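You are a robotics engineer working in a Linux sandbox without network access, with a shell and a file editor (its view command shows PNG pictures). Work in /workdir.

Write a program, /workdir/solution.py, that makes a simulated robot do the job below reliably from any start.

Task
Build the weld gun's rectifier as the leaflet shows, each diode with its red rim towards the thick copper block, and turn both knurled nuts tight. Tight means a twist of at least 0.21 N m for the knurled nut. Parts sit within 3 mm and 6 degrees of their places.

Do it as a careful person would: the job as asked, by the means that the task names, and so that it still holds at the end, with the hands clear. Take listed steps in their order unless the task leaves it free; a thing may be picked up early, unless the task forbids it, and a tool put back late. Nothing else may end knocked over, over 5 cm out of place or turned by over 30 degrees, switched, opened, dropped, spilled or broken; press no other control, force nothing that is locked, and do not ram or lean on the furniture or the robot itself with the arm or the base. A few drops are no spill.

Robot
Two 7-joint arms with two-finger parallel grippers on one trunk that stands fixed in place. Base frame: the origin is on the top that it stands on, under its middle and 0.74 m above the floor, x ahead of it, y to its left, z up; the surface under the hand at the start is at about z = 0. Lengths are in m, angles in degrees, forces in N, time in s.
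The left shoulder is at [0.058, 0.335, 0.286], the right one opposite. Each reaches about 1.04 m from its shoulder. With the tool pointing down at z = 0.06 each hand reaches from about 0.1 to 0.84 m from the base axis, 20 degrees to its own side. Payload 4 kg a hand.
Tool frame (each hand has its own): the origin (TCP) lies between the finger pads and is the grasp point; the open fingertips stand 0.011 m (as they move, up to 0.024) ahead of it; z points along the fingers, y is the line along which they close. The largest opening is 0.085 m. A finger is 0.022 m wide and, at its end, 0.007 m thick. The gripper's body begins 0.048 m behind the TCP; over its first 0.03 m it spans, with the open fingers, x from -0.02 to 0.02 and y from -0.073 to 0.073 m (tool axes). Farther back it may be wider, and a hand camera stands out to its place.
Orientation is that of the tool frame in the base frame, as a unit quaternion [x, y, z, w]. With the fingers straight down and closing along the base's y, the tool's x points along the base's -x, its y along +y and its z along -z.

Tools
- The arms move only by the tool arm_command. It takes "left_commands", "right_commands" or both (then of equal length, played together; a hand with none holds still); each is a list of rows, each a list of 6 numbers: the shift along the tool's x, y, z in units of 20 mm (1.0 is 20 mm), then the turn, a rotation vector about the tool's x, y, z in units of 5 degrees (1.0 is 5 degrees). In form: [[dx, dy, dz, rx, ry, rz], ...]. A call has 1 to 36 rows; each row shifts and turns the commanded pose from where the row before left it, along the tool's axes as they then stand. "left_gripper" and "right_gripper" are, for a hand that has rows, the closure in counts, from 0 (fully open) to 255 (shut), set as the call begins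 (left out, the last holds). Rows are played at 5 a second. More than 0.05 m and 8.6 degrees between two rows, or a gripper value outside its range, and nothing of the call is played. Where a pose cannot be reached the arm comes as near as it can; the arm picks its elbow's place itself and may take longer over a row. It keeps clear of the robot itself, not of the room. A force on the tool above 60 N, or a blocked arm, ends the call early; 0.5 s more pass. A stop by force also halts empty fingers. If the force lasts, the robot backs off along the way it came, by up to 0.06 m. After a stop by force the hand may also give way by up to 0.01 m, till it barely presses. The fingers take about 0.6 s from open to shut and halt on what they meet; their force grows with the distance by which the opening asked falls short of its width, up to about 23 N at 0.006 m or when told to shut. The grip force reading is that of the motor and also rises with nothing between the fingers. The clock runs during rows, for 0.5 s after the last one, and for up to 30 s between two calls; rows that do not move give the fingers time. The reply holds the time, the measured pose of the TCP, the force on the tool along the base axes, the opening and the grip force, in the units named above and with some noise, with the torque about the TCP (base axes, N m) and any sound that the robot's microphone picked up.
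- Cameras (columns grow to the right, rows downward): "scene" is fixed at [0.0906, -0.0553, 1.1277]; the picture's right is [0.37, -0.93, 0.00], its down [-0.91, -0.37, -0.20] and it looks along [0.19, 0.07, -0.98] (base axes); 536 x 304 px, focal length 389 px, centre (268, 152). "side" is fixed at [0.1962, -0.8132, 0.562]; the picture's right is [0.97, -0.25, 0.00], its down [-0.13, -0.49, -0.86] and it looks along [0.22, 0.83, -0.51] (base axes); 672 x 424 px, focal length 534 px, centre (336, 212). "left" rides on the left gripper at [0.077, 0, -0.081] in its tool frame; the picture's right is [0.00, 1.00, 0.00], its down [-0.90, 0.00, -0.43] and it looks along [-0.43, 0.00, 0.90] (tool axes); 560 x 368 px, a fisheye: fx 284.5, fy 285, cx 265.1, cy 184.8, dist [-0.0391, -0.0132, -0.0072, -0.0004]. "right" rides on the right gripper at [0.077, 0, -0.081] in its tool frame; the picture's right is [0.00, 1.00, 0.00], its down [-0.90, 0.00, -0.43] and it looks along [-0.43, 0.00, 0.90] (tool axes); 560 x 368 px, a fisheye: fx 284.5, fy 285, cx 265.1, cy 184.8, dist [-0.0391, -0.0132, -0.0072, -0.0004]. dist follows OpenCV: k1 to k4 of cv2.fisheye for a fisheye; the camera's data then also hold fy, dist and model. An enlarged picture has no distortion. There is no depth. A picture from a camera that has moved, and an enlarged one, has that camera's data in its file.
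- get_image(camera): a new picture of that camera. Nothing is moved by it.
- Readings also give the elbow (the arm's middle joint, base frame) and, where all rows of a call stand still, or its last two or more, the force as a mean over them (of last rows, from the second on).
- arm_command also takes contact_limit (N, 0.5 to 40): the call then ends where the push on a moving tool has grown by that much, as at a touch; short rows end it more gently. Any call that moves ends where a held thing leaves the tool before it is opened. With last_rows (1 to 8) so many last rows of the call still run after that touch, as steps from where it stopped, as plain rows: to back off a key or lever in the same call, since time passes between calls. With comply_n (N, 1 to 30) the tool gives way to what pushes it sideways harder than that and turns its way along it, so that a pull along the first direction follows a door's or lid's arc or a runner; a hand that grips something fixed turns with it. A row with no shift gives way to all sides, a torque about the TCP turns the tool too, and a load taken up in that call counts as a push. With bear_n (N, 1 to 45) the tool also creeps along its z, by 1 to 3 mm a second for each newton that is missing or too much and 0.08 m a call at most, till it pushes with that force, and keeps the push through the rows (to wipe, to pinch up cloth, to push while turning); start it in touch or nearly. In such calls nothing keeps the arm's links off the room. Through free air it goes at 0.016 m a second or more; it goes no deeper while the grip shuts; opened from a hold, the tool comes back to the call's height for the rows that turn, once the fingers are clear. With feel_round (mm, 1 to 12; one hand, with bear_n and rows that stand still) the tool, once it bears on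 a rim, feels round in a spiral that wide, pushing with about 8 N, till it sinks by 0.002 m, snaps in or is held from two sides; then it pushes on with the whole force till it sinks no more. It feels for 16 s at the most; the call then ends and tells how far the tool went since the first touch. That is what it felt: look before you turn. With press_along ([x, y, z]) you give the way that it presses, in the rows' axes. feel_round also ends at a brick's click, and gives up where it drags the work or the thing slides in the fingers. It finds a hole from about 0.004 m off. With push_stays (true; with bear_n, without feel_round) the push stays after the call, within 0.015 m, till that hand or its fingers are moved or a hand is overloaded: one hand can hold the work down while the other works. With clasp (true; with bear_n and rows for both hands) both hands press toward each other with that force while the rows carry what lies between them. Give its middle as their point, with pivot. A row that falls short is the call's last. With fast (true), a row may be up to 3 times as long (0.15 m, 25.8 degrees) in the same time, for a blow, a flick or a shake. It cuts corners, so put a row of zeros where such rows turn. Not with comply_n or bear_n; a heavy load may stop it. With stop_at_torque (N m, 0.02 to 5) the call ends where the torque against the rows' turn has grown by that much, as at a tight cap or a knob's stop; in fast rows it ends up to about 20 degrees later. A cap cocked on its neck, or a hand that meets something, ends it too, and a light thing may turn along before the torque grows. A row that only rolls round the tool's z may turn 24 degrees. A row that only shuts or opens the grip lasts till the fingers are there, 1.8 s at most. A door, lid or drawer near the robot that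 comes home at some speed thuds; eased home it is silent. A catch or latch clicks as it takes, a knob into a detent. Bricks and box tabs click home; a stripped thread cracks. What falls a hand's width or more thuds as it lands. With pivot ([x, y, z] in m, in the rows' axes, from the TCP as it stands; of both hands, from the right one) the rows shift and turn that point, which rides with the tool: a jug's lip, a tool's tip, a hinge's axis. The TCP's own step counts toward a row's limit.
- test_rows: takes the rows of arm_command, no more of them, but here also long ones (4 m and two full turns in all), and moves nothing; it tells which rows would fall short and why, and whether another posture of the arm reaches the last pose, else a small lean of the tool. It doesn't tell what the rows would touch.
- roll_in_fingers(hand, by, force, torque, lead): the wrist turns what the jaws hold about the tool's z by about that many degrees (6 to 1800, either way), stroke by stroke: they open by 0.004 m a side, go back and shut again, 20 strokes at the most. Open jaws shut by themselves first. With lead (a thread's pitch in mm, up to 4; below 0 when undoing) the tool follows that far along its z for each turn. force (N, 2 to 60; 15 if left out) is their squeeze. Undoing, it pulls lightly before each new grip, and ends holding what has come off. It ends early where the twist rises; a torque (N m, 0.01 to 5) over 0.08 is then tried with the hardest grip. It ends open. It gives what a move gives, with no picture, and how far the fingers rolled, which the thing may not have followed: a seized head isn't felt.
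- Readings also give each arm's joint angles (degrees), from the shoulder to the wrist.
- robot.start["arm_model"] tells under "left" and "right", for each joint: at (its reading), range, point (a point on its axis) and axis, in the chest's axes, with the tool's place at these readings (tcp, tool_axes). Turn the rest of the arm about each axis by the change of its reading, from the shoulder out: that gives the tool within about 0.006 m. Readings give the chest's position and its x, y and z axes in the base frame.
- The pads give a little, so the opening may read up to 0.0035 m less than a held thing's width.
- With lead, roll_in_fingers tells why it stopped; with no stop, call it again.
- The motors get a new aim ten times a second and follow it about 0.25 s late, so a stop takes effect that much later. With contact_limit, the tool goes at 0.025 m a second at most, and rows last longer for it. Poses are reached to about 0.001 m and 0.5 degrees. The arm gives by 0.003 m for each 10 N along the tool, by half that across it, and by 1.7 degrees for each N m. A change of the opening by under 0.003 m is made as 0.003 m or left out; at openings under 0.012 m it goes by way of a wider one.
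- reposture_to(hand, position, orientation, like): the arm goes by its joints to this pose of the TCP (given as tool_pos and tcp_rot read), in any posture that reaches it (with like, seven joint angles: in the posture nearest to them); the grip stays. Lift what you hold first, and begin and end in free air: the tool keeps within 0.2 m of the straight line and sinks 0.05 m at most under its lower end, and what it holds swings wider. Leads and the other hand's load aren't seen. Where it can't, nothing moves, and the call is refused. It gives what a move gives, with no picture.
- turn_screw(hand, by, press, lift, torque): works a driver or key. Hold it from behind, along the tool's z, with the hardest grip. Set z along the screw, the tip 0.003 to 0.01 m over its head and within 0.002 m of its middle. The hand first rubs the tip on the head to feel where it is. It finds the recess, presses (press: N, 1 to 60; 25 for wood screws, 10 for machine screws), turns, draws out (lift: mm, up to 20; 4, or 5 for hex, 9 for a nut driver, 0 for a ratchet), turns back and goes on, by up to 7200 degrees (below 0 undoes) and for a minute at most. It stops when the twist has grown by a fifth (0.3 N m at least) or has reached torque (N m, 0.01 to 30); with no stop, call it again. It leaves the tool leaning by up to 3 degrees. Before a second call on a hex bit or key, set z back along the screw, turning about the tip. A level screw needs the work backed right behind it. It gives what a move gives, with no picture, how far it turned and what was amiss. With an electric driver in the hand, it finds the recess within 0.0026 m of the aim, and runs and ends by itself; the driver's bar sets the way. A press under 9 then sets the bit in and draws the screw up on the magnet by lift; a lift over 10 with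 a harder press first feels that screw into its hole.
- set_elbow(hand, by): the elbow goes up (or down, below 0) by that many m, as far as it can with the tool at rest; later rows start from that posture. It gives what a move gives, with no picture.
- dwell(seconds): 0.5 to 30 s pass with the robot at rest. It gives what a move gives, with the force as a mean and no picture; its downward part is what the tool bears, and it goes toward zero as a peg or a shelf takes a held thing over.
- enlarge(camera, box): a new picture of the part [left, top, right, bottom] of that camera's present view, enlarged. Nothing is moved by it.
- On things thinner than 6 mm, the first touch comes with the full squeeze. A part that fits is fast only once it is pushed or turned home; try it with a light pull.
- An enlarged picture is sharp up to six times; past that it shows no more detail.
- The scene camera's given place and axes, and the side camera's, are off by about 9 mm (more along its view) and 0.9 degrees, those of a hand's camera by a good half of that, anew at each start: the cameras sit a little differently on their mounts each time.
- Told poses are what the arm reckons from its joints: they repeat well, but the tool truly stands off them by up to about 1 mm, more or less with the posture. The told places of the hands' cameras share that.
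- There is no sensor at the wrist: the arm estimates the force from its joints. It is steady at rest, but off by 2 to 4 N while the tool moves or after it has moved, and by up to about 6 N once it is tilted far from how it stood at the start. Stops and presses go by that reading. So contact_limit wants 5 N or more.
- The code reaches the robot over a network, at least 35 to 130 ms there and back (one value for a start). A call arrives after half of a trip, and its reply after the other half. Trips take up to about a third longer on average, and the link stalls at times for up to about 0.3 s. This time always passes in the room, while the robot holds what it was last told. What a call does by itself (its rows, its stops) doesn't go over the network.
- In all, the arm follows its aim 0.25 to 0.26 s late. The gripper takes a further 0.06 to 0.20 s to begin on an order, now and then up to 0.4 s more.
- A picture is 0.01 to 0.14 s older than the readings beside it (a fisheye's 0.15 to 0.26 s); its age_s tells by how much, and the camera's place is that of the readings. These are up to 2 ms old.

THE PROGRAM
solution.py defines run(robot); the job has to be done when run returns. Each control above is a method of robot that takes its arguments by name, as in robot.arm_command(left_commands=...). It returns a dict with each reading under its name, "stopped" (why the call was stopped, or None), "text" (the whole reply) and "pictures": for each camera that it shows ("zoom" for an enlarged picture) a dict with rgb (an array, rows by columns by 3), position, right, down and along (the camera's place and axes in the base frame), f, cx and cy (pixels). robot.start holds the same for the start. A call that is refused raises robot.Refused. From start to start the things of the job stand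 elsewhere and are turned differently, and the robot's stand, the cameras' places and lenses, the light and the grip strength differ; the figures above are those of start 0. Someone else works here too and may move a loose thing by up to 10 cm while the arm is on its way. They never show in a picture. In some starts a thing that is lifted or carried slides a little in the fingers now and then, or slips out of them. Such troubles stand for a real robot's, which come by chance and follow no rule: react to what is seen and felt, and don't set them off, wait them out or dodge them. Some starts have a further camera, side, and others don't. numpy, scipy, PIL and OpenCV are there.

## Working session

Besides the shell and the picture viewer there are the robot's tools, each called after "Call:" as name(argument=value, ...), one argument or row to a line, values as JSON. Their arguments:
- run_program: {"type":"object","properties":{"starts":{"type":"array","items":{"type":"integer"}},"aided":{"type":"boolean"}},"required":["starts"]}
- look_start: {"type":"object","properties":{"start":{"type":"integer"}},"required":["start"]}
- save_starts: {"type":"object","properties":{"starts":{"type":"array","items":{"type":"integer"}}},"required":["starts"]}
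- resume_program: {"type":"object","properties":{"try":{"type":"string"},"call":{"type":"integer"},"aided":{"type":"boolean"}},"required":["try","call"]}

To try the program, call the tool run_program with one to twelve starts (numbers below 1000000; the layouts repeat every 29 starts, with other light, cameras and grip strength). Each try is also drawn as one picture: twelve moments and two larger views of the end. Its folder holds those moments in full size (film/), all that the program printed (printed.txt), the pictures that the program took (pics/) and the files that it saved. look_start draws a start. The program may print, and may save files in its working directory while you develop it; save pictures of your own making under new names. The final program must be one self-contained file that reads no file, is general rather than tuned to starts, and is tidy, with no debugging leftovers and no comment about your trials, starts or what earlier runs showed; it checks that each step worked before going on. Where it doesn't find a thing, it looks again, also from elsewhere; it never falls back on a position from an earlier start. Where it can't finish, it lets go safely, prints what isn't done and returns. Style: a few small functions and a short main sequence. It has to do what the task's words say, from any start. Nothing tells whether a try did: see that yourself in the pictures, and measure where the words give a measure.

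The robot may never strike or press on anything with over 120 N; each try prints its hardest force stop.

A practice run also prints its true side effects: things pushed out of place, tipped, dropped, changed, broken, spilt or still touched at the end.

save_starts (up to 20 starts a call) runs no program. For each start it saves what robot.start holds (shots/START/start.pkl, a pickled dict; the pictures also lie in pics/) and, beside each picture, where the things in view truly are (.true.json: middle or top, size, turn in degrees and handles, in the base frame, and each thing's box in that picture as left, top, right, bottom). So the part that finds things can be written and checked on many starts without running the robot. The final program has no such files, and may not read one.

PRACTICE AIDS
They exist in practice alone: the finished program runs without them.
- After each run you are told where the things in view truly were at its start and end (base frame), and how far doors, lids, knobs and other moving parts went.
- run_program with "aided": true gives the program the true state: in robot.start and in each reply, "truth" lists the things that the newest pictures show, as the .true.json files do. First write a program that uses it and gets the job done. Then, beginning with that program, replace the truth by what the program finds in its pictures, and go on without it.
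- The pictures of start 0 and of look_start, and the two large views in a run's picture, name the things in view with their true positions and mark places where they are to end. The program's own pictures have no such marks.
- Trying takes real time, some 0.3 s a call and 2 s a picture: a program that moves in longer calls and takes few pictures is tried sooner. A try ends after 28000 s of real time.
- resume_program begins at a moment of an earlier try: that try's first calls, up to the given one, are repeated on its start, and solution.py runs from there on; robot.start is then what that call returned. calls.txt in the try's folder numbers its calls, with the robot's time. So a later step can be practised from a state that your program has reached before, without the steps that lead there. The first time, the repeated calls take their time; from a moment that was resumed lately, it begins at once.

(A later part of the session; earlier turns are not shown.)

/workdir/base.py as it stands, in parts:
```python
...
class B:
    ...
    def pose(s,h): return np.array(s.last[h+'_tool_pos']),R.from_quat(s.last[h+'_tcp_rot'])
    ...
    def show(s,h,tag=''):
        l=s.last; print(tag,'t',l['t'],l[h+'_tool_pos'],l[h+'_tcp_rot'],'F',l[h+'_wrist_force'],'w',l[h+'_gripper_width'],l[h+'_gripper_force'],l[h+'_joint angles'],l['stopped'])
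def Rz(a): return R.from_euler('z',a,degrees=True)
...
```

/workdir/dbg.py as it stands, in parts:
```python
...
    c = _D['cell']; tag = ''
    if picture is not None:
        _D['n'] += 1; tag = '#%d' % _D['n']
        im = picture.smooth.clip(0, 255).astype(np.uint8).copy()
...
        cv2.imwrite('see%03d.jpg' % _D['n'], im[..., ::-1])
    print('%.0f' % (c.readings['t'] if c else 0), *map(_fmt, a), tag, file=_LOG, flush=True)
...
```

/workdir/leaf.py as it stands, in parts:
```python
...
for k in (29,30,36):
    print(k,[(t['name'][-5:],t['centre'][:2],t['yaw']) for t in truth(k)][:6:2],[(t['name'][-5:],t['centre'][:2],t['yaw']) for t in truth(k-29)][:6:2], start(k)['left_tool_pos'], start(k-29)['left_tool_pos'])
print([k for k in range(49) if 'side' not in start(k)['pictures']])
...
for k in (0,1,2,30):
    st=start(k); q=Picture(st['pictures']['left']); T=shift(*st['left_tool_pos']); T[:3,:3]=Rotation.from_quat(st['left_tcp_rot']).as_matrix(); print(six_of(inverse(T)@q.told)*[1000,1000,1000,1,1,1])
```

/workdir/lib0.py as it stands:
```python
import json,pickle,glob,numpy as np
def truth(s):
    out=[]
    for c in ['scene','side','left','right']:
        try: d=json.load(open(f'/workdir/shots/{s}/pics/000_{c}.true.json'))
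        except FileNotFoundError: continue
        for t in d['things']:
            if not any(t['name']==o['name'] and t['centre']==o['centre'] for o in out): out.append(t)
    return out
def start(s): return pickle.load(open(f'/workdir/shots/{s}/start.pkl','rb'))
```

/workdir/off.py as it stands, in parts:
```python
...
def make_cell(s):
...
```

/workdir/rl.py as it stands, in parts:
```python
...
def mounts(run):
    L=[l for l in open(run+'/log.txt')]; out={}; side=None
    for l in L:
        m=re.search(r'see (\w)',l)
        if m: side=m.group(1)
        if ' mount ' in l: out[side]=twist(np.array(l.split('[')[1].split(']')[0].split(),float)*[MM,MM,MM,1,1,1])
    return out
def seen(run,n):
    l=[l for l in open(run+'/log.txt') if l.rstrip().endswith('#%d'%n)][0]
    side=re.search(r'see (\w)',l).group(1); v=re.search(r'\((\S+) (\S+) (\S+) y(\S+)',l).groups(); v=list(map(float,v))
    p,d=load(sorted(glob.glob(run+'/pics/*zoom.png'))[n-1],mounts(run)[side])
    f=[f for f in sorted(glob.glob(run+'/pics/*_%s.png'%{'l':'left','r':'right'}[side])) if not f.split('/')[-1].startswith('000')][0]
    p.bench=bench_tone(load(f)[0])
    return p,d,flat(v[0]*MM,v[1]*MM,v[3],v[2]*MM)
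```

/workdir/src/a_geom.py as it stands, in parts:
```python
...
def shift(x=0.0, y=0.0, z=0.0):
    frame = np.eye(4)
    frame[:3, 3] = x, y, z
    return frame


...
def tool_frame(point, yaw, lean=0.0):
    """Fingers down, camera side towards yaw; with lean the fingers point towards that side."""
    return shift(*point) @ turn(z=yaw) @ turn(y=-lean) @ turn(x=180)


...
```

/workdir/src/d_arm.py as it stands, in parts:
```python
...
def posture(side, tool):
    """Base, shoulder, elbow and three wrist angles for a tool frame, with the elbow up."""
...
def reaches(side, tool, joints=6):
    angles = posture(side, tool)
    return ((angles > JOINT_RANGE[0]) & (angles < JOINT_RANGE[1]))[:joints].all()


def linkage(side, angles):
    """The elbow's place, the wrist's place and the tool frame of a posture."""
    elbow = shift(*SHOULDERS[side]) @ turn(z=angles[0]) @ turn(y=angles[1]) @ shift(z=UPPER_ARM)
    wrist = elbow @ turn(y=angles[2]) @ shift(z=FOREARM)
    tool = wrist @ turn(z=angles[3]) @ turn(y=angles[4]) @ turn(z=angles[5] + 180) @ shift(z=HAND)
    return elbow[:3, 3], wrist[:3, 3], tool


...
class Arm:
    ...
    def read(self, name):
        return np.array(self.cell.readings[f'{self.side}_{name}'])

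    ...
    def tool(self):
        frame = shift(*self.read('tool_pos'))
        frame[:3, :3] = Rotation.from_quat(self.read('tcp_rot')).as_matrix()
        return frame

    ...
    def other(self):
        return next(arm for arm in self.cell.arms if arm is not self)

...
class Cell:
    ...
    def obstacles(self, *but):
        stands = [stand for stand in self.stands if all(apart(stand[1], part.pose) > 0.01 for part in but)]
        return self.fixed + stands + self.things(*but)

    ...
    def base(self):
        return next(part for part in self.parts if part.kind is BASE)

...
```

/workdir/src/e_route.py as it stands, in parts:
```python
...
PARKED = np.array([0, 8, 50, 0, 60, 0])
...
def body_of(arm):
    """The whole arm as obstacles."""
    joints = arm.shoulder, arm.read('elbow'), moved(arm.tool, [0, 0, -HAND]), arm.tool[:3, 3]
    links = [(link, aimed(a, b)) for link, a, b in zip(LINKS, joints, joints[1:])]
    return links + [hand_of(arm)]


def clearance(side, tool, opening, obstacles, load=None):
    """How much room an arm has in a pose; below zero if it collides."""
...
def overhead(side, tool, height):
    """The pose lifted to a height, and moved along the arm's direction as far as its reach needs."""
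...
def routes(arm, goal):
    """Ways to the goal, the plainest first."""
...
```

```bash
cd /workdir; cat > tr.py <<'E'
import sys,glob,re
# usage: tr.py RUN [n context] : first occurrence of each trouble
run=sys.argv[1]; ctx=int(sys.argv[2]) if len(sys.argv)>2 else 0
for d in sorted(glob.glob(f'runs/{run}*')):
    L=open(d+'/log.txt').read().split('\n'); seen={}
    print('==',d[5:],[l for l in L if ' real ' in l][-1:])
    for i,l in enumerate(L):
        if re.search('TROUBLE|NOT IN PLACE|ASIDE|SLIDE|Error|LOST',l):
            k=re.sub(r'[\d.-]+','',l)
            seen.setdefault(k,[]).append(i)
    for k,v in seen.items():
        for l in L[max(0,v[0]-ctx):v[0]]: print('     ',re.sub(r' d \[[^]]*\]','',l)[:130])
        print(' x%d L%d'%(len(v),v[0]+1),L[v[0]][:150])
E
python3 tr.py 016 0
```

```text
== 016_start100 ['167 real 263 cpu 17 ']
 x9 L110 165 TROUBLE the left hand has no free way 
== 016_start101 ['422 real 621 cpu 28 ']
 x1 L132 265 ASIDE (400.0 0.0 0.0 y0.0 t0.0) 
 x1 L140 301 TROUBLE the fingers did not close on the insulating board 
 x7 L151 330 TROUBLE the insulating board is not where it was 
== 016_start102 ['272 real 474 cpu 37 ']
 x1 L153 267 TROUBLE the right hand did not get there: stopped in row 19 (right hand): the held thing left the tool; the commanded pose is now the measured one
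 x8 L156 272 TROUBLE the insulating board cannot be brought within reach 
== 016_start103 ['386 real 634 cpu 34 ']
 x1 L168 310 TROUBLE the right hand did not get there: stopped in row 9 (right hand): the held thing left the tool; the commanded pose is now the measured one 
 x10 L192 365 TROUBLE the right hand has no free way 
== 016_start104 ['1944 real 5194 cpu 103 ']
 x1 L236 481 SLIDE thin copper plate left (309.9 131.5 22.9 y88.7 t0.0) (349.9 131.5 25.9 y88.7 t0.0) (30, 0) (0, 180) 
 x1 L353 1242 TROUBLE the knurled nut does not get tight: None 
 x7 L432 1422 TROUBLE the knurled nut does not go down to its place 
== 016_start105 ['473 real 775 cpu 45 ']
 x10 L247 457 TROUBLE the right hand has no free way 
== 016_start106 ['1055 real 1902 cpu 79 ']
 x1 L121 204 TROUBLE the right hand did not get there: stopped in row 7 (right hand): the held thing left the tool; the commanded pose is now the measured one 
 x1 L187 307 TROUBLE the sleeve does not go down to its place 
 x1 L333 659 TROUBLE the thin copper plate did not come up 
 x2 L342 694 TROUBLE the left hand did not get there: stopped in row 17 (left hand): the held thing left the tool; the commanded pose is now the measured one 
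 x2 L345 699 SLIDE thin copper plate left (275.8 98.5 22.9 y91.9 t0.0) (349.9 152.0 25.9 y116.9 t0.0) (-30, 0) (30, 210) 
 x1 L350 720 TROUBLE the fingers did not close on the thin copper plate 
 x2 L441 911 TROUBLE the thin copper plate does not go down to its place 
 x1 L521 1055 TROUBLE the thin copper plate cannot be brought within reach 
== 016_start107 ['2031 real 5424 cpu 108 ']
 x1 L355 1331 TROUBLE the knurled nut does not get tight: None 
 x7 L435 1507 TROUBLE the knurled nut does not go down to its place 
== 016_start108 ['362 real 550 cpu 24 ']
 x1 L139 250 TROUBLE the right hand did not get there: stopped in row 14 (right hand): the held thing left the tool; the commanded pose is now the measured one
 x8 L145 263 TROUBLE the insulating board is not where it was 
== 016_start109 ['586 real 895 cpu 37 ']
 x1 L175 330 TROUBLE the right hand did not get there: stopped in row 10 (right hand): the held thing left the tool; the commanded pose is now the measured one
 x1 L224 453 ASIDE (400.0 0.0 0.0 y135.0 t0.0) 
 x2 L234 504 TROUBLE the left hand did not get there: stopped in row 4 (left hand): the held thing left the tool; the commanded pose is now the measured one 
 x3 L257 583 TROUBLE the left hand did not get there: stopped in row 19 (left hand): the arm was blocked (upper arm on something outside); the commanded pose i
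```

```bash
cd /workdir; ls runs/016_start102/film; for s in 102 103 106 108 109; do echo == $s; grep -m1 -B7 "held thing" runs/016_start$s/log.txt | grep -v "^.... *see . [^t]" | sed 's/ d \[[^]]*\]//' | cut -c1-120;  grep -m1 -A4 "held thing" runs/016_start$s/log.txt | tail -4 | sed 's/ d \[[^]]*\]//' | cut -c1-120; done
```

```text
00_0s.png
01_23s.png
02_42s.png
03_56s.png
04_78s.png
05_100s.png
06_122s.png
07_149s.png
08_176s.png
09_198s.png
10_234s.png
11_273s.png
== 102
241 PICK insulating board right (428.6 201.1 33.3 y89.9 t0.0) 0.011 
248  go r (428.6 201.1 113.3 y89.9 t0.0) elbow 0.05 [ 47  58 -21  52  18  73  25] 
261  grip r insulating board 52.100 [0.1 0.  0.2] 
267 TROUBLE the right hand did not get there: stopped in row 19 (right hand): the held thing left the tool; the commande
272  go r (360.0 -200.0 460.0 y0.0 t20.0) elbow 0.01 [ 39 -11   4  91  12  83 -34] 
272   see r insulating board (273.6 -1.1 14.0 y14.7 t0.0) score 0.52 #87
272 TROUBLE the insulating board cannot be brought within reach 
272 TROUBLE the insulating board cannot be brought within reach 
== 103
288 PICK thin copper plate right (280.6 -88.7 17.6 y131.5 t0.0) 0.010 
295  go r (280.6 -88.7 97.6 y131.5 t0.0) elbow 0.06 [ 29  25 -24 125  18  34  65] 
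295   see r thin copper plate (291.8 -82.2 0.0 y131.5 t0.0) score 0.82 #89
297   see r thin copper plate (291.7 -82.1 0.4 y131.6 t0.0) score 0.85 #90
305  grip r thin copper plate 72.000 [-0.2  0.8  0.3] 
307   see r thin copper plate (290.6 -82.6 30.7 y131.7 t0.5) score 0.91 #91
310 TROUBLE the right hand did not get there: stopped in row 9 (right hand): the held thing left the tool; the commanded
316  go r (360.0 -200.0 460.0 y0.0 t20.0) elbow 0.00 [ 26 -10  -5  91  10  82 -32] 
316   see r thin copper plate (256.4 -13.7 -0.0 y105.6 t0.0) score 0.82 #92
316 PICK thin copper plate right (244.8 -16.9 17.6 y105.6 t0.0) 0.011 
324  go r (244.8 -16.9 97.6 y105.6 t0.0) elbow 0.05 [ 45  27 -19 119  14  36  32] 
== 106
184 PICK sleeve right (235.5 170.7 74.7 y75.5 t0.0) 0.008 
189  go r (235.5 170.7 154.7 y75.5 t0.0) elbow 0.06 [ 59  40 -21  81  16  62  -7] 
198  grip r sleeve 13.700 [-1.6  3.  -0.4] 
204 TROUBLE the right hand did not get there: stopped in row 7 (right hand): the held thing left the tool; the commanded
209  go r (360.0 -200.0 460.0 y0.0 t20.0) elbow 0.01 [ 25 -10  -7  91   9  82 -32] 
209   see r sleeve (306.5 156.9 6.0 y0.0 t0.0) score 0.08 #64
209   see r sleeve (274.8 78.9 6.0 y0.0 t0.0) score 0.67 #65
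209 PICK sleeve right (274.8 78.9 74.7 y60.0 t0.0) 0.012 
== 108
227 PICK insulating board right (427.4 250.4 33.3 y89.6 t0.0) 0.011 
235  go r (427.4 250.4 113.3 y89.6 t0.0) elbow 0.04 [ 53  65 -19  35  17  82  26] 
244  grip r insulating board 51.900 [ 1.2 -0.8  2.6] 
250 TROUBLE the right hand did not get there: stopped in row 14 (right hand): the held thing left the tool; the commande
256  go r (360.0 -200.0 460.0 y0.0 t20.0) elbow 0.00 [ 27 -10  -5  91   9  82 -31] 
256   see r insulating board (162.6 218.0 14.0 y72.0 t0.0) score 0.73 #75
256 PICK insulating board right (162.6 218.0 33.3 y72.0 t0.0) 0.009 
263  go r (162.6 218.0 113.3 y72.0 t0.0) elbow 0.08 [ 66  47 -25  78  21  60 -22] 
== 109
308   see r thin copper plate (538.2 -223.9 15.6 y119.6 t0.7) score 0.81 #89
308 PICK diode right (284.0 -26.8 22.9 y60.2 t0.0) 0.012 
314  go r (284.0 -26.8 102.9 y60.2 t0.0) elbow 0.04 [ 44  27 -13 116  10  38  -3] 
326  grip r diode 46.400 [-1.1  1.5  1.9] 
330 TROUBLE the right hand did not get there: stopped in row 10 (right hand): the held thing left the tool; the commande
335  go r (360.0 -200.0 460.0 y0.0 t20.0) elbow 0.00 [ 31 -10  -2  91  10  83 -33] 
335   see r diode (355.0 -52.6 -0.0 y0.1 t0.0) score 0.77 #93
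335 PICK diode right (355.0 -52.6 22.9 y45.1 t0.0) 0.012 
341  go r (355.0 -52.6 102.9 y45.1 t0.0) elbow 0.02 [ 38  29  -7 111   5  40  -3] 
```

```bash
cd /workdir; R=runs/016_start; sed -n 140,151p ${R}101/log.txt | cut -c1-140; sed -n 128,140p ${R}101/log.txt | cut -c1-140; sed -n 143,146p ${R}108/log.txt | cut -c1-150; echo 100; sed -n 104,110p ${R}100/log.txt | cut -c1-140; echo 103; sed -n 186,192p ${R}103/log.txt | cut -c1-140;  echo 105; sed -n 240,247p ${R}105/log.txt | cut -c1-140; echo 104;  sed -n 335,356p ${R}104/log.txt | cut -c1-140;  sed -n 362,372p ${R}104/log.txt | cut -c1-140
```

```text
301 TROUBLE the fingers did not close on the insulating board 
311  go r (360.0 -200.0 460.0 y0.0 t20.0) elbow 0.04 [ 58 -11  18  91  16  84 -39] 
311   see r insulating board (401.8 12.7 14.0 y0.2 t0.0) d [1.8 2.7 -0.0 | 0.0 0.0 0.2] score 0.40 #71
314  go r (560.0 -200.0 480.0 y0.0 t42.0) elbow 0.00 [ 50   0  26  89  20  53 -30] 
318  go r (658.4 -330.0 724.1 y0.0 t62.0) elbow 0.03 [ 29   8  39  50 -13  61   6] 
322  go l (360.0 200.0 460.0 y0.0 t20.0) elbow 0.03 [ 10 -11 -17  91   6  82 -27] 
322   see l insulating board (401.5 17.4 14.0 y0.3 t0.0) d [1.5 -2.3 -0.0 | -0.0 0.0 0.3] score 0.64 #72
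322 PICK insulating board left (401.5 17.4 33.3 y0.3 t0.0) 0.011 
328  go l (401.5 17.4 113.3 y0.3 t0.0) elbow 0.06 [ 29  36 -21  99  16  48 -57] 
328   see l insulating board (403.6 14.0 14.0 y0.5 t0.0) d [2.1 -3.4 0.0 | -0.0 0.0 0.2] score 0.46 #73
330   see l insulating board (402.7 13.8 14.0 y0.5 t0.0) d [-0.9 -0.2 -0.0 | 0.0 -0.0 0.1] score 0.35 #74
330 TROUBLE the insulating board is not where it was 
250   see r insulating board (797.1 -79.2 14.2 y-0.1 t0.0) d [0.7 -1.5 0.2 | -0.0 0.0 -0.1] score 0.99 #66
252   see r insulating board (796.5 -79.2 14.3 y-0.0 t0.0) d [-0.6 -0.0 0.3 | 0.0 0.0 0.0] score 0.84 #67
263  grip r insulating board 52.000 [-1.8  2.6  0.7] 
265   see r insulating board (797.3 -80.3 43.5 y-0.1 t0.3) d [0.6 -0.7 0.2 | 0.0 0.3 -0.0] score 0.95 #68
265 ASIDE (400.0 0.0 0.0 y0.0 t0.0) 
274  go r (398.2 0.7 62.1 y-0.4 t15.3) elbow 0.07 [ 70  38  26 112  -9  24 -43] 
279  low r (400.4 0.1 0.6 y0.1 t0.3) [-2.5  2.7  1.1] 
283 PICK insulating board right (400.0 0.0 21.5 y0.0 t0.0) 0.007 
286  go r (400.0 0.0 101.5 y0.0 t0.0) elbow 0.04 [ 54  36  16  98 -13  47 -33] 
286   see r insulating board (399.5 0.7 0.1 y-0.3 t0.0) d [-0.5 0.7 0.1 | 0.0 0.0 -0.3] score 0.97 #69
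288   see r insulating board (399.6 0.2 0.2 y-0.3 t0.0) d [0.0 -0.5 0.2 | 0.0 0.0 -0.0] score 0.95 #70
301  grip r insulating board 0.000 [-1.3  3.2 10.5] 
301 TROUBLE the fingers did not close on the insulating board 
263  go r (162.6 218.0 113.3 y72.0 t0.0) elbow 0.08 [ 66  47 -25  78  21  60 -22] 
263   see r insulating board (162.0 234.2 14.0 y71.8 t0.0) d [15.2 5.7 -0.0 | 0.0 -0.0 -0.1] score 0.37 #76
263 TROUBLE the insulating board is not where it was 
270  go r (360.0 -200.0 460.0 y0.0 t20.0) elbow 0.00 [ 27 -10  -6  90  10  83 -32] 
100
146  go r (658.4 -330.0 724.1 y0.0 t62.0) elbow 0.01 [ -9   8 -11  50   3  60  -1] 
152  go l (235.1 117.3 154.7 y-48.3 t0.0) elbow 0.03 [ 31  10 -23 128   6  42  -9] 
152   see l sleeve (234.6 118.3 6.1 y-47.9 t0.0) d [-1.1 0.3 0.1 | -0.0 -0.0 0.4] score 0.89 #56
154   see l sleeve (234.6 118.5 6.0 y-47.6 t0.0) d [-0.1 0.2 0.0 | -0.0 0.0 0.3] score 0.97 #57
162  grip l sleeve 13.900 [ 0.1 -0.8  0.2] 
165   see l sleeve (233.8 119.2 80.3 y-47.6 t0.4) d [-1.7 -0.4 -0.9 | 0.1 -0.2 -0.0] score 0.92 #58
165 TROUBLE the left hand has no free way 
103
351   see r thin copper plate (56.9 151.0 81.6 y21.6 t0.1) d [-0.2 -0.0 0.4 | -0.2 0.0 -0.1] score 0.77 #101
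357  low r (57.0 150.8 17.7 y21.6 t0.3) [-0.5  0.9 -2.1] 
357   see r thin copper plate (57.0 150.5 17.2 y21.8 t0.6) d [-0.1 -0.3 -0.5 | 0.3 0.2 0.2] score 0.90 #102
357  seat thin copper plate True 0.677 (57.0 150.5 17.2 y21.8 t0.6) [-0.5  0.9 -2.1] 
362   see r thin copper plate (55.8 150.4 15.6 y21.5 t0.8) d [-1.4 -0.1 -0.9 | 0.6 0.6 -0.3] score 0.73 #103
362 PICK diode right (200.8 371.4 22.9 y75.2 t0.0) 0.012 
365 TROUBLE the right hand has no free way 
105
439   see l thick copper block (357.8 110.2 80.5 y-73.1 t0.3) d [-0.3 -0.1 -0.5 | 0.2 0.1 -0.2] score 0.77 #136
445  low l (357.9 111.4 38.8 y-73.1 t0.1) [-0.4 -0.9 -4.2] 
445   see l thick copper block (358.0 111.1 39.3 y-73.1 t0.3) d [0.4 0.0 0.5 | -0.1 -0.2 0.1] score 0.75 #137
445  seat thick copper block True 0.828 (358.0 111.1 39.3 y-73.1 t0.3) [-0.4 -0.9 -4.2] 
449   see l thick copper block (358.3 111.0 38.7 y-73.0 t0.4) d [-0.1 0.6 0.2 | -0.3 0.3 0.0] score 0.75 #138
449 PICK turned diode right (151.9 248.9 22.9 y15.1 t0.0) 0.011 
457  go l (658.4 330.0 724.1 y0.0 t62.0) elbow 0.01 [13  8 18 50 -6 61  3] 
457 TROUBLE the right hand has no free way 
104
725   see r knurled nut (225.3 -136.3 232.0 y44.6 t0.3) d [0.4 0.5 -0.1 | 0.1 -0.1 -0.0] score 0.94 #177
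728  go r (277.6 -84.6 152.7 y45.5 t0.5) elbow 0.06 [ 25  18 -29 120  13  45 -16] 
728   see r knurled nut (276.4 -83.4 125.7 y45.5 t0.5) d [0.2 0.5 0.1 | 0.1 -0.1 0.0] score 0.96 #178
733   see r knurled nut (277.1 -84.6 115.8 y45.4 t0.5) d [-0.3 -0.0 -0.2 | 0.2 -0.2 0.0] score 0.95 #179
733   see r tie plate (277.3 -85.4 0.2 y90.3 t0.0) d [-0.9 0.3 0.2 | -0.0 -0.0 -0.1] score 0.63 #180
733    bare [-0.1 -0.1 0.2 | -0.0 -0.0 -0.0] 0.236 
741   see r knurled nut (276.8 -85.5 105.1 y45.4 t0.1) d [0.2 -0.3 0.2 | 0.2 0.1 0.0] score 0.98 #181
742  low r (276.8 -85.6 102.7 y45.4 t0.1) [ 0.5  1.2 -1.2] 
742   see r knurled nut (276.9 -85.2 102.8 y45.4 t0.2) d [0.4 0.2 0.1 | 0.1 -0.2 0.0] score 0.98 #182
742  seat knurled nut True -3.545 (276.9 -85.2 102.8 y45.4 t0.2) [ 0.5  1.2 -1.2] 
809 ROLL None 950.000 (277.7 -86.4 129.2 y175.3 t1.3) [ 103.5   44.8   86.6  124.3  -50.    64.1 -175.1] 
870 ROLL None 730.000 (276.9 -85.9 129.9 y164.8 t0.9) [ 104.    57.7   99.1  124.6  -57.5   78.3 -175.2] 
942 ROLL None 890.000 (275.4 -87.1 130.2 y174.8 t0.7) [ 104.3   44.7   87.5  125.   -50.4   63.9 -175. ] 
1002 ROLL None 720.000 (274.7 -87.0 131.0 y175.1 t0.7) [ 104.2   43.6   86.5  125.   -49.6   63.1 -175.8] 
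1063 ROLL None 730.000 (275.0 -87.9 130.4 y164.9 t1.1) [ 104.3   56.9   98.8  124.9  -56.9   77.6 -175.4] 
1123 ROLL None 720.000 (275.0 -86.8 131.0 y165.3 t1.5) [ 104.2   57.8   99.3  124.3  -56.8   78.7 -175.3] 
1182 ROLL None 710.000 (275.3 -85.4 131.4 y175.0 t1.7) [ 104.5   46.4   88.5  123.9  -50.3   66.2 -175.2] 
1242 ROLL None 720.000 (271.9 -85.7 132.9 y175.0 t1.8) [ 105.3   46.    88.7  124.1  -49.8   66.  -175.8] 
1242 TROUBLE the knurled nut does not get tight: None 
1253  go r (360.0 -200.0 460.0 y0.0 t20.0) elbow 0.11 [160  16 148  92  -4  82 -12] 
1256  go r (560.0 -200.0 480.0 y0.0 t42.0) elbow 0.02 [140   1 122  90  15  52 -24] 
1259  go r (658.4 -330.0 724.1 y0.0 t62.0) elbow 0.04 [135 -10 122  52  18  60  -7] 
1281  go l (660.0 0.0 400.0 y-20.0 t35.0) elbow 0.03 [ 25  28 -12  63  17  56 -20] 
1286  go l (658.4 330.0 724.1 y0.0 t62.0) elbow 0.01 [-6  9 -7 49  2 61  0] 
1289  go r (420.0 -360.0 420.0 y40.0 t5.0) elbow 0.03 [111  -6 115  83   2  91  44] 
1294  go r (300.0 -20.0 420.0 y70.0 t15.0) elbow 0.05 [148   6 111  89 -14  80  33] 
1301  go r (400.0 -300.0 420.0 y-50.0 t15.0) elbow 0.07 [121   9 118  91   4  84 -53] 
1307  go r (660.0 0.0 400.0 y20.0 t35.0) elbow 0.06 [ 49  29  32  64 -14  56  -1] 
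1307 PICK knurled nut left (66.6 -72.3 27.6 y-79.1 t0.0) 0.008 
1312  go r (658.4 -330.0 724.1 y0.0 t62.0) elbow 0.02 [ 28   8  38  51 -13  61   6] 
1321  go l (66.6 -72.3 107.6 y-79.1 t0.0) elbow 0.08 [ 70  32 -26 110  20  43 -29] 
1321   see l knurled nut (67.3 -72.4 -0.0 y-79.1 t0.0) d [0.2 0.6 -0.0 | 0.0 -0.0 0.0] score 0.95 #183
1322   see l knurled nut (67.3 -72.2 0.0 y-79.1 t0.0) d [-0.2 0.1 0.0 | -0.0 -0.0 -0.0] score 0.95 #184
```

```bash
cd /workdir; R=runs/016_start; F="sed -e s/.d.\[[^]]*\]// -e s/stopped.in//"; sed -n 216,258p ${R}109/log.txt | grep -v "tie pl\|bare" | $F | cut -c1-125; echo 106; sed -n 125,142p ${R}106/log.txt | grep -v bare | $F | cut -c1-120; sed -n 143,200p ${R}106/log.txt | grep seat | cut -c1-100; sed -n 300,343p ${R}106/log.txt | grep -v "bare\|tie pl" | $F | cut -c1-120 | tail -24
```

```text
428  seat thick copper block True 0.404 (537.7 -224.3 38.9 y-60.6 t0.3) [-1.9  1.1 -3.5] 
433   see r thick copper block (537.5 -224.5 38.3 y-60.6 t1.0) score 0.65 #116
433 PICK turned diode right (907.8 50.4 24.6 y29.9 t45.0) 0.012 
441  go r (858.8 22.1 81.1 y29.9 t45.0) elbow 0.02 [19 66 -6 54 -8 15 18] 
441   see r diode (915.9 54.5 -0.1 y30.3 t0.0) score 0.73 #117
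442   see r diode (916.8 54.4 0.1 y30.3 t0.0) score 0.86 #118
451  grip r diode 46.400 [-1.8  2.1 -1. ] 
453   see r diode (915.9 54.8 29.4 y30.3 t0.1) score 0.92 #119
453 ASIDE (400.0 0.0 0.0 y135.0 t0.0) 
464  go r (404.9 -3.9 64.1 y135.1 t45.0) elbow 0.02 [ 17  54  -4  89 -40  66 142] 
469  low r (400.2 0.2 0.3 y135.1 t0.1) [-1.1  1.7  0. ] 
473 PICK turned diode left (400.0 0.0 22.9 y-45.0 t0.0) 0.008 
483  go r (658.4 -330.0 724.1 y0.0 t62.0) elbow 0.02 [ 23   8  31  50 -10  61   5] 
489  go l (400.0 0.0 102.9 y-45.0 t0.0) elbow 0.01 [47 36  4 98 -4 46  4] 
489   see l diode (401.3 0.8 -0.0 y-45.2 t0.0) score 0.60 #120
491   see l diode (401.0 1.2 -0.1 y-45.1 t0.0) score 0.69 #121
501  grip l diode 46.000 [ 0.6 -0.4  0.9] 
503   see l diode (401.8 0.7 30.2 y-45.0 t1.0) score 0.83 #122
504 TROUBLE the left hand did not get there:  row 4 (left hand): the held thing left the tool; the commanded pose is now the 
510  go l (360.0 200.0 460.0 y0.0 t20.0) elbow 0.02 [ 47 -11  10  91  14  83 -37] 
510   see l diode (390.2 0.1 0.0 y3.8 t0.0) score 0.77 #123
510 PICK turned diode left (390.2 0.1 22.9 y-41.2 t0.0) 0.009 
517  go l (390.2 0.1 102.9 y-41.2 t0.0) elbow 0.01 [48 35  5 99 -4 46 -1] 
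517   see l diode (391.9 0.4 -0.0 y-40.8 t0.0) score 0.59 #124
519   see l diode (391.9 -0.1 -0.1 y-40.8 t0.0) score 0.66 #125
529  grip l diode 47.200 [-0.5 -0.5  0.2] 
531   see l diode (391.3 -0.1 29.6 y-40.7 t0.4) score 0.78 #126
536 TROUBLE the left hand did not get there:  row 24 (left hand): the held thing left the tool; the commanded pose is now the
544  go l (360.0 200.0 460.0 y0.0 t20.0) elbow 0.05 [ -5 -12 -28  90   2  82 -23] 
544   see l diode (461.6 -197.9 -0.0 y3.8 t0.0) score 0.43 #127
547  go l (560.0 200.0 480.0 y0.0 t42.0) elbow 0.01 [ -6   2 -30  87  22  54 -32] 
550  go l (658.4 330.0 724.1 y0.0 t62.0) elbow 0.02 [-17   9 -23  49   8  61  -3] 
554  go r (360.0 -200.0 460.0 y0.0 t20.0) elbow 0.02 [ 42 -11   6  91  13  83 -35] 
554   see r diode (461.5 -196.0 0.0 y-0.1 t0.0) score 1.00 #128
554 PICK turned diode left (461.5 -196.0 22.9 y14.9 t0.0) 0.005 
560  go r (658.4 -330.0 724.1 y0.0 t62.0) elbow 0.02 [ 23   8  31  51 -10  61   5] 
567  go l (461.5 -196.0 102.9 y14.9 t0.0) elbow 0.05 [ 46  61 -20  46  18  75 -76] 
567   see l diode (461.9 -196.6 0.0 y15.1 t0.0) score 0.73 #129
569   see l diode (462.0 -196.2 -0.0 y11.2 t0.0) score 0.67 #130
576  grip l diode 47.200 [-0.1  0.5  2.4] 
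578   see l diode (459.9 -194.8 29.7 y11.2 t0.1) score 0.71 #131
583 TROUBLE the left hand did not get there:  row 19 (left hand): the arm was blocked (upper arm on something outside); the c
584 TROUBLE the left hand did not get there:  row 3 (left hand): the arm was blocked (upper arm on something outside); the co
106
209 PICK sleeve right (274.8 78.9 74.7 y60.0 t0.0) 0.012 
216  go r (274.8 78.9 154.7 y60.0 t0.0) elbow 0.06 [ 47  32 -23  96  14  55 -15] 
216   see r sleeve (274.0 84.3 6.0 y60.0 t0.0) score 0.51 #66
218   see r sleeve (275.2 85.2 6.0 y64.1 t0.0) score 0.59 #67
226  grip r sleeve 13.700 [-1.9  3.8  1.1] 
229   see r sleeve (276.2 86.8 81.7 y64.1 t0.8) score 0.55 #68
232  go r (280.7 -75.6 260.0 y59.4 t0.0) elbow 0.03 [ 28   8 -24 108   4  65   6] 
232   see r tie plate (318.1 -12.9 0.1 y164.4 t0.0) score 0.85 #69
232   see r sleeve (282.1 -73.3 191.5 y59.2 t0.9) score 0.54 #70
235  go r (275.8 -2.7 193.7 y59.3 t0.8) elbow 0.05 [ 39  21 -24 105  11  56  -8] 
235   see r sleeve (277.3 -1.7 124.9 y59.6 t0.2) score 0.59 #71
237   see r sleeve (277.4 -2.2 116.4 y59.1 t0.1) score 0.56 #72
237   see r tie plate (317.8 -13.0 0.5 y164.6 t0.0) score 0.78 #73
244   see r sleeve (276.5 -0.1 116.1 y59.3 t0.8) score 0.61 #74
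244  seat sleeve True 103.559 (276.5 -0.1 116.1 y59.3 t0.8) [-1.4  1.3  0.8] 
245   see r sleeve (276.5 -1.0 116.5 y59.3 t0.9) score 0.61 #75
252  seat sleeve True 102.678 (277.1 -1.9 115.2 y59.1 t0.2) [-1.1  2.3  1.7] 
260  seat sleeve True 102.259 (277.0 -2.1 114.8 y59.0 t0.3) [-1.6  2.2  1.1] 
267  seat sleeve True 102.293 (276.6 -1.5 114.8 y59.6 t0.4) [-2.   2.4  0.6] 
276  seat sleeve True 102.328 (276.5 -1.3 114.8 y59.5 t0.4) [-1.7  3.8  2. ] 
281  seat sleeve True 102.041 (278.5 -2.7 114.5 y59.2 t0.3) [-1.9  1.7  0.2] 
288  seat sleeve True 101.719 (277.1 0.3 114.2 y59.2 t0.6) [0.2 2.8 0.1] 
295  seat sleeve True 101.881 (277.1 -4.0 114.4 y59.2 t0.6) [-1.2  2.2 -0.7] 
300  seat sleeve True 101.822 (279.1 -0.2 114.3 y59.1 t0.4) [-1.8  2.6  0.2] 
305  seat sleeve True 102.061 (276.2 -2.1 114.6 y59.5 t0.1) [-2.6  3.7  0. ] 
320  seat sleeve True 102.124 (277.5 -2.1 114.6 y59.2 t0.5) [-1.6  1.8  0.9] 
619   see l thick copper block (318.2 -14.1 38.6 y-14.7 t0.0) score 0.73 #174
619   see l turned diode (253.0 21.5 231.3 y-29.4 t3.4) score 0.80 #175
623  go l (319.9 -15.8 153.7 y-29.6 t3.5) elbow 0.03 [ 45  29 -10  99   5  56 -27] 
623   see l turned diode (317.8 -13.0 125.1 y-29.5 t0.4) score 0.84 #176
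632   see l turned diode (319.4 -13.8 58.8 y-29.5 t0.2) score 0.82 #177
637   see l turned diode (318.1 -14.0 52.2 y-29.5 t3.2) score 0.75 #179
637  seat turned diode True 1.734 (318.1 -14.0 52.2 y-29.5 t3.2) [-0.6  0.9  2.4] 
641   see l turned diode (317.6 -13.7 50.4 y-29.5 t1.3) score 0.84 #180
641 PICK thin copper plate left (415.4 376.6 17.6 y22.7 t0.0) 0.012 
648  go l (415.4 376.6 97.6 y22.7 t0.0) elbow 0.01 [ -2  26   8 120  -6  35  -9] 
648   see l thin copper plate (410.1 387.0 -0.3 y-157.3 t0.0) score 0.80 #181
650   see l thin copper plate (410.1 386.8 -0.1 y-157.2 t0.0) score 0.83 #182
657  grip l thin copper plate 72.000 [0.2 2.4 0.3] 
659 TROUBLE the thin copper plate did not come up 
668  go l (360.0 200.0 460.0 y0.0 t20.0) elbow 0.01 [ 23 -10  -8  91   9  82 -31] 
668   see l thin copper plate (410.5 387.9 -0.0 y-157.0 t0.0) score 0.54 #183
668 PICK thin copper plate left (415.2 376.8 17.6 y23.0 t0.0) 0.012 
674  go l (415.2 376.8 97.6 y23.0 t0.0) elbow 0.01 [ -2  25   8 120  -6  35  -9] 
674   see l thin copper plate (409.8 387.6 -0.2 y-157.0 t0.0) score 0.77 #184
676   see l thin copper plate (408.9 387.0 0.0 y-156.8 t0.0) score 0.75 #185
687  grip l thin copper plate 72.000 [-0.3  0.6 -0.2] 
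689   see l thin copper plate (409.2 387.5 30.6 y-156.7 t0.4) score 0.88 #186
694 TROUBLE the left hand did not get there:  row 17 (left hand): the held thing left the tool; the commanded pose is no
699  go l (360.0 200.0 460.0 y0.0 t20.0) elbow 0.00 [ 31 -11  -2  91  10  82 -33] 
```

```bash
cd /workdir; cat > tmp/x.py <<'E'
exec(open('off.py').read())
def put(arm,tool,opening=.06):
    r=arm.cell.readings; s=arm.side; q=posture(s,tool)
    r[s+'_tool_pos']=tool[:3,3]; r[s+'_tcp_rot']=Rotation.from_matrix(tool[:3,:3]).as_quat(); r[s+'_gripper_width']=opening
    r[s+'_elbow']=linkage(s,q)[0]; r[s+'_joint angles']=[0]*6+[q[5]*(1 if s=='left' else -1)]
def why(arm,goal):
    obs=arm.cell.obstacles()+body_of(arm.other)
    print('reach',reaches(arm.side,goal),posture(arm.side,goal))
    for name,t in (('here',arm.tool),('goal',goal)):
        print(name,sorted((round(clearance(arm.side,t,arm.opening,[o])*1000),i-len(obs),i) for i,o in enumerate(obs))[:3])
    for fr in routes(arm,goal):
        c=[clearance(arm.side,t,arm.opening,obs) for t in fr]; k=np.argmin(c); t=fr[k]
        print('route',k,len(fr),t[:3,3],sorted((round(clearance(arm.side,t,arm.opening,[o])*1000),i-len(obs),i) for i,o in enumerate(obs))[:2])
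for s,side,here,goal in ((13,'left',tool_frame([.235,.118,.15],-47.6),None),(16,'right',tool_frame([.06,.15,.15],21.6),tool_frame([.2008,.3714,.103],75.2)),(18,'right',None,tool_frame([.152,.249,.103],15.1))):
    c=make_cell(s); arm=[a for a in c.arms if a.side==side][0]
    put(arm.other,linkage(arm.other.side,PARKED)[2]); put(arm,linkage(side,PARKED)[2] if here is None else here)
    if goal is None:
        for y in (-45,-75,-105): 
            goal=overhead(side,tool_frame([*c.base.pose[:2,3],.26],y)@shift(-.073),0); why(arm,goal)
    else: why(arm,goal)
    print()
E
python3 tmp/x.py; python3 - <<'E'
a=open('tmp/x.py').read().split('\n'); open('off.py','a').write('\n'.join(a[1:5])+'\n')
E
```

```text
reach True [-89.83   23.685  85.242  -0.     71.073 -44.83 ]
here [(49, -26, 2), (50, -28, 0), (50, -27, 1)]
goal [(39, -26, 2), (39, -4, 24), (50, -28, 0)]
route 9 12 [ 0.061 -0.136  0.26 ] [(39, -26, 2), (39, -4, 24)]
route 11 14 [ 0.061 -0.136  0.26 ] [(39, -26, 2), (39, -4, 24)]
route 17 18 [ 0.061 -0.136  0.26 ] [(39, -26, 2), (39, -4, 24)]
route 21 22 [ 0.061 -0.136  0.26 ] [(39, -26, 2), (39, -4, 24)]
reach True [-85.642  21.424  88.735  -0.     69.841 -10.642]
here [(49, -26, 2), (50, -28, 0), (50, -27, 1)]
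goal [(41, -26, 2), (50, -28, 0), (50, -27, 1)]
route 8 11 [ 0.094 -0.117  0.26 ] [(41, -26, 2), (50, -28, 0)]
route 10 13 [ 0.094 -0.117  0.26 ] [(41, -26, 2), (50, -28, 0)]
route 16 17 [ 0.094 -0.117  0.26 ] [(41, -26, 2), (50, -28, 0)]
route 20 21 [ 0.094 -0.117  0.26 ] [(41, -26, 2), (50, -28, 0)]
reach True [-80.873  21.992  87.868  -0.     70.14   24.127]
here [(49, -26, 2), (50, -28, 0), (50, -27, 1)]
goal [(40, -26, 2), (50, -28, 0), (50, -27, 1)]
route 8 11 [ 0.132 -0.117  0.26 ] [(40, -26, 2), (50, -28, 0)]
route 10 13 [ 0.132 -0.117  0.26 ] [(40, -26, 2), (50, -28, 0)]
route 16 17 [ 0.132 -0.117  0.26 ] [(40, -26, 2), (50, -28, 0)]
route 20 21 [ 0.132 -0.117  0.26 ] [(40, -26, 2), (50, -28, 0)]

reach True [78.649 72.353 17.846 -0.    89.801  3.449]
here [(25, -18, 10), (28, -25, 3), (50, -28, 0)]
goal [(8, -4, 24), (28, -26, 2), (48, -25, 3)]
route 5 13 [0.138 0.304 0.173] [(-48, -4, 24), (-33, -26, 2)]
route 7 17 [0.137 0.29  0.246] [(-48, -4, 24), (-26, -26, 2)]
route 11 23 [0.151 0.281 0.314] [(-38, -4, 24), (-6, -3, 25)]
route 15 27 [0.179 0.264 0.375] [(-22, -3, 25), (-13, -4, 24)]

reach True [80.971 48.016 71.542 -0.    60.441 65.871]
here [(50, -28, 0), (50, -27, 1), (50, -26, 2)]
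goal [(5, -4, 24), (12, -26, 2), (16, -25, 3)]
route 28 32 [0.152 0.249 0.165] [(0, -4, 24), (8, -25, 3)]
route 26 33 [0.152 0.249 0.235] [(-6, -4, 24), (12, -26, 2)]
route 26 34 [0.152 0.249 0.305] [(-12, -4, 24), (12, -26, 2)]
route 25 36 [0.152 0.249 0.375] [(-16, -3, 25), (-15, -4, 24)]
```

```bash
cd /workdir; ls; wc -l src/*.py; cat build.sh; cat dbg.py dbg_end.py; ls runs
```

```text
base.py
build.sh
dbg.py
dbg_end.py
dims.py
dims2.py
dims3.py
dtest.py
e1.py
e2.py
e3.py
e4.py
e5.py
ebase.py
leaf.py
lib0.py
mont.py
off.py
pics
plotlay.py
rl.py
runs
shots
solution.py
src
start0
stats.py
sub.py
t1.py
t2.py
t3.py
t4.py
t5.py
t6.py
tmp
tr.py
  186 src/a_geom.py
  124 src/b_parts.py
  154 src/c_vision.py
  176 src/d_arm.py
  119 src/e_route.py
  192 src/f_find.py
  150 src/g_plan.py
  322 src/h_handle.py
 1423 total
#!/bin/bash
# usage: build.sh [extra files]  -> solution.py
cd /workdir; cat src/[a-z]_*.py "$@" > solution.py; python3 -c "import ast;ast.parse(open('/workdir/solution.py').read())" && wc -l solution.py


# DEBUG
import pickle, time
np.set_printoptions(precision=2, suppress=True, linewidth=200)
_D = dict(cell=None, n=0, t0=time.time())
_LOG = open('log.txt', 'w')
def _fmt(x):
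    if isinstance(x, np.ndarray) and x.shape == (4, 4):
        return '(%.1f %.1f %.1f y%.1f t%.1f)' % (*x[:3, 3] * 1000, yaw_of(x), np.degrees(np.arccos(min(1, abs(x[2, 2])))))
    if isinstance(x, np.ndarray) and x.shape == (6,) and np.abs(x[:3]).max() < .2:
        return '[%.1f %.1f %.1f | %.1f %.1f %.1f]' % (*x[:3] * 1000, *x[3:])
    if isinstance(x, float): return '%.3f' % x
    return str(x)
def log(*a, picture=None, shape=None, fit=None):
    c = _D['cell']; tag = ''
    if picture is not None:
        _D['n'] += 1; tag = '#%d' % _D['n']
        im = picture.smooth.clip(0, 255).astype(np.uint8).copy()
        for u in visible_edges(picture, shape, fit, [])[1]: im[int(u[1] + .5), int(u[0] + .5)] = (255, 0, 255)
        cv2.imwrite('see%03d.jpg' % _D['n'], im[..., ::-1])
    print('%.0f' % (c.readings['t'] if c else 0), *map(_fmt, a), tag, file=_LOG, flush=True)
_init = Cell.__init__
def _i(s, r): _D['cell'] = s; _init(s, r)
Cell.__init__ = _i
_go = go
def go(arm, goal):
    _go(arm, goal)
    e = np.linalg.norm(arm.read('elbow') - linkage(arm.side, posture(arm.side, arm.tool))[0])
    log(' go', arm.side[0], goal, 'elbow %.2f' % e, arm.read('joint angles').round().astype(int))
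_run = run
def run(robot):
    import traceback
    try: _run(robot)
    except Exception as e:
        log(traceback.format_exc()); print('EXC', repr(e))
    log('real %.0f cpu %.0f' % (time.time() - _D['t0'], time.process_time()))
003_start0
004_start0
005_start0
006_start0
008_start0
008_start14
008_start26
008_start47
008_start7
008_start9
009_start0
010_start0
010_start14
010_start7
010_start9
011_start0
011_start14
011_start7
011_start9
012_start0
013_start0
013_start18
013_start5
013_start7
014_start0
014_start18
014_start5
015_start5
016_start100
016_start101
016_start102
016_start103
016_start104
016_start105
016_start106
016_start107
016_start108
016_start109
```

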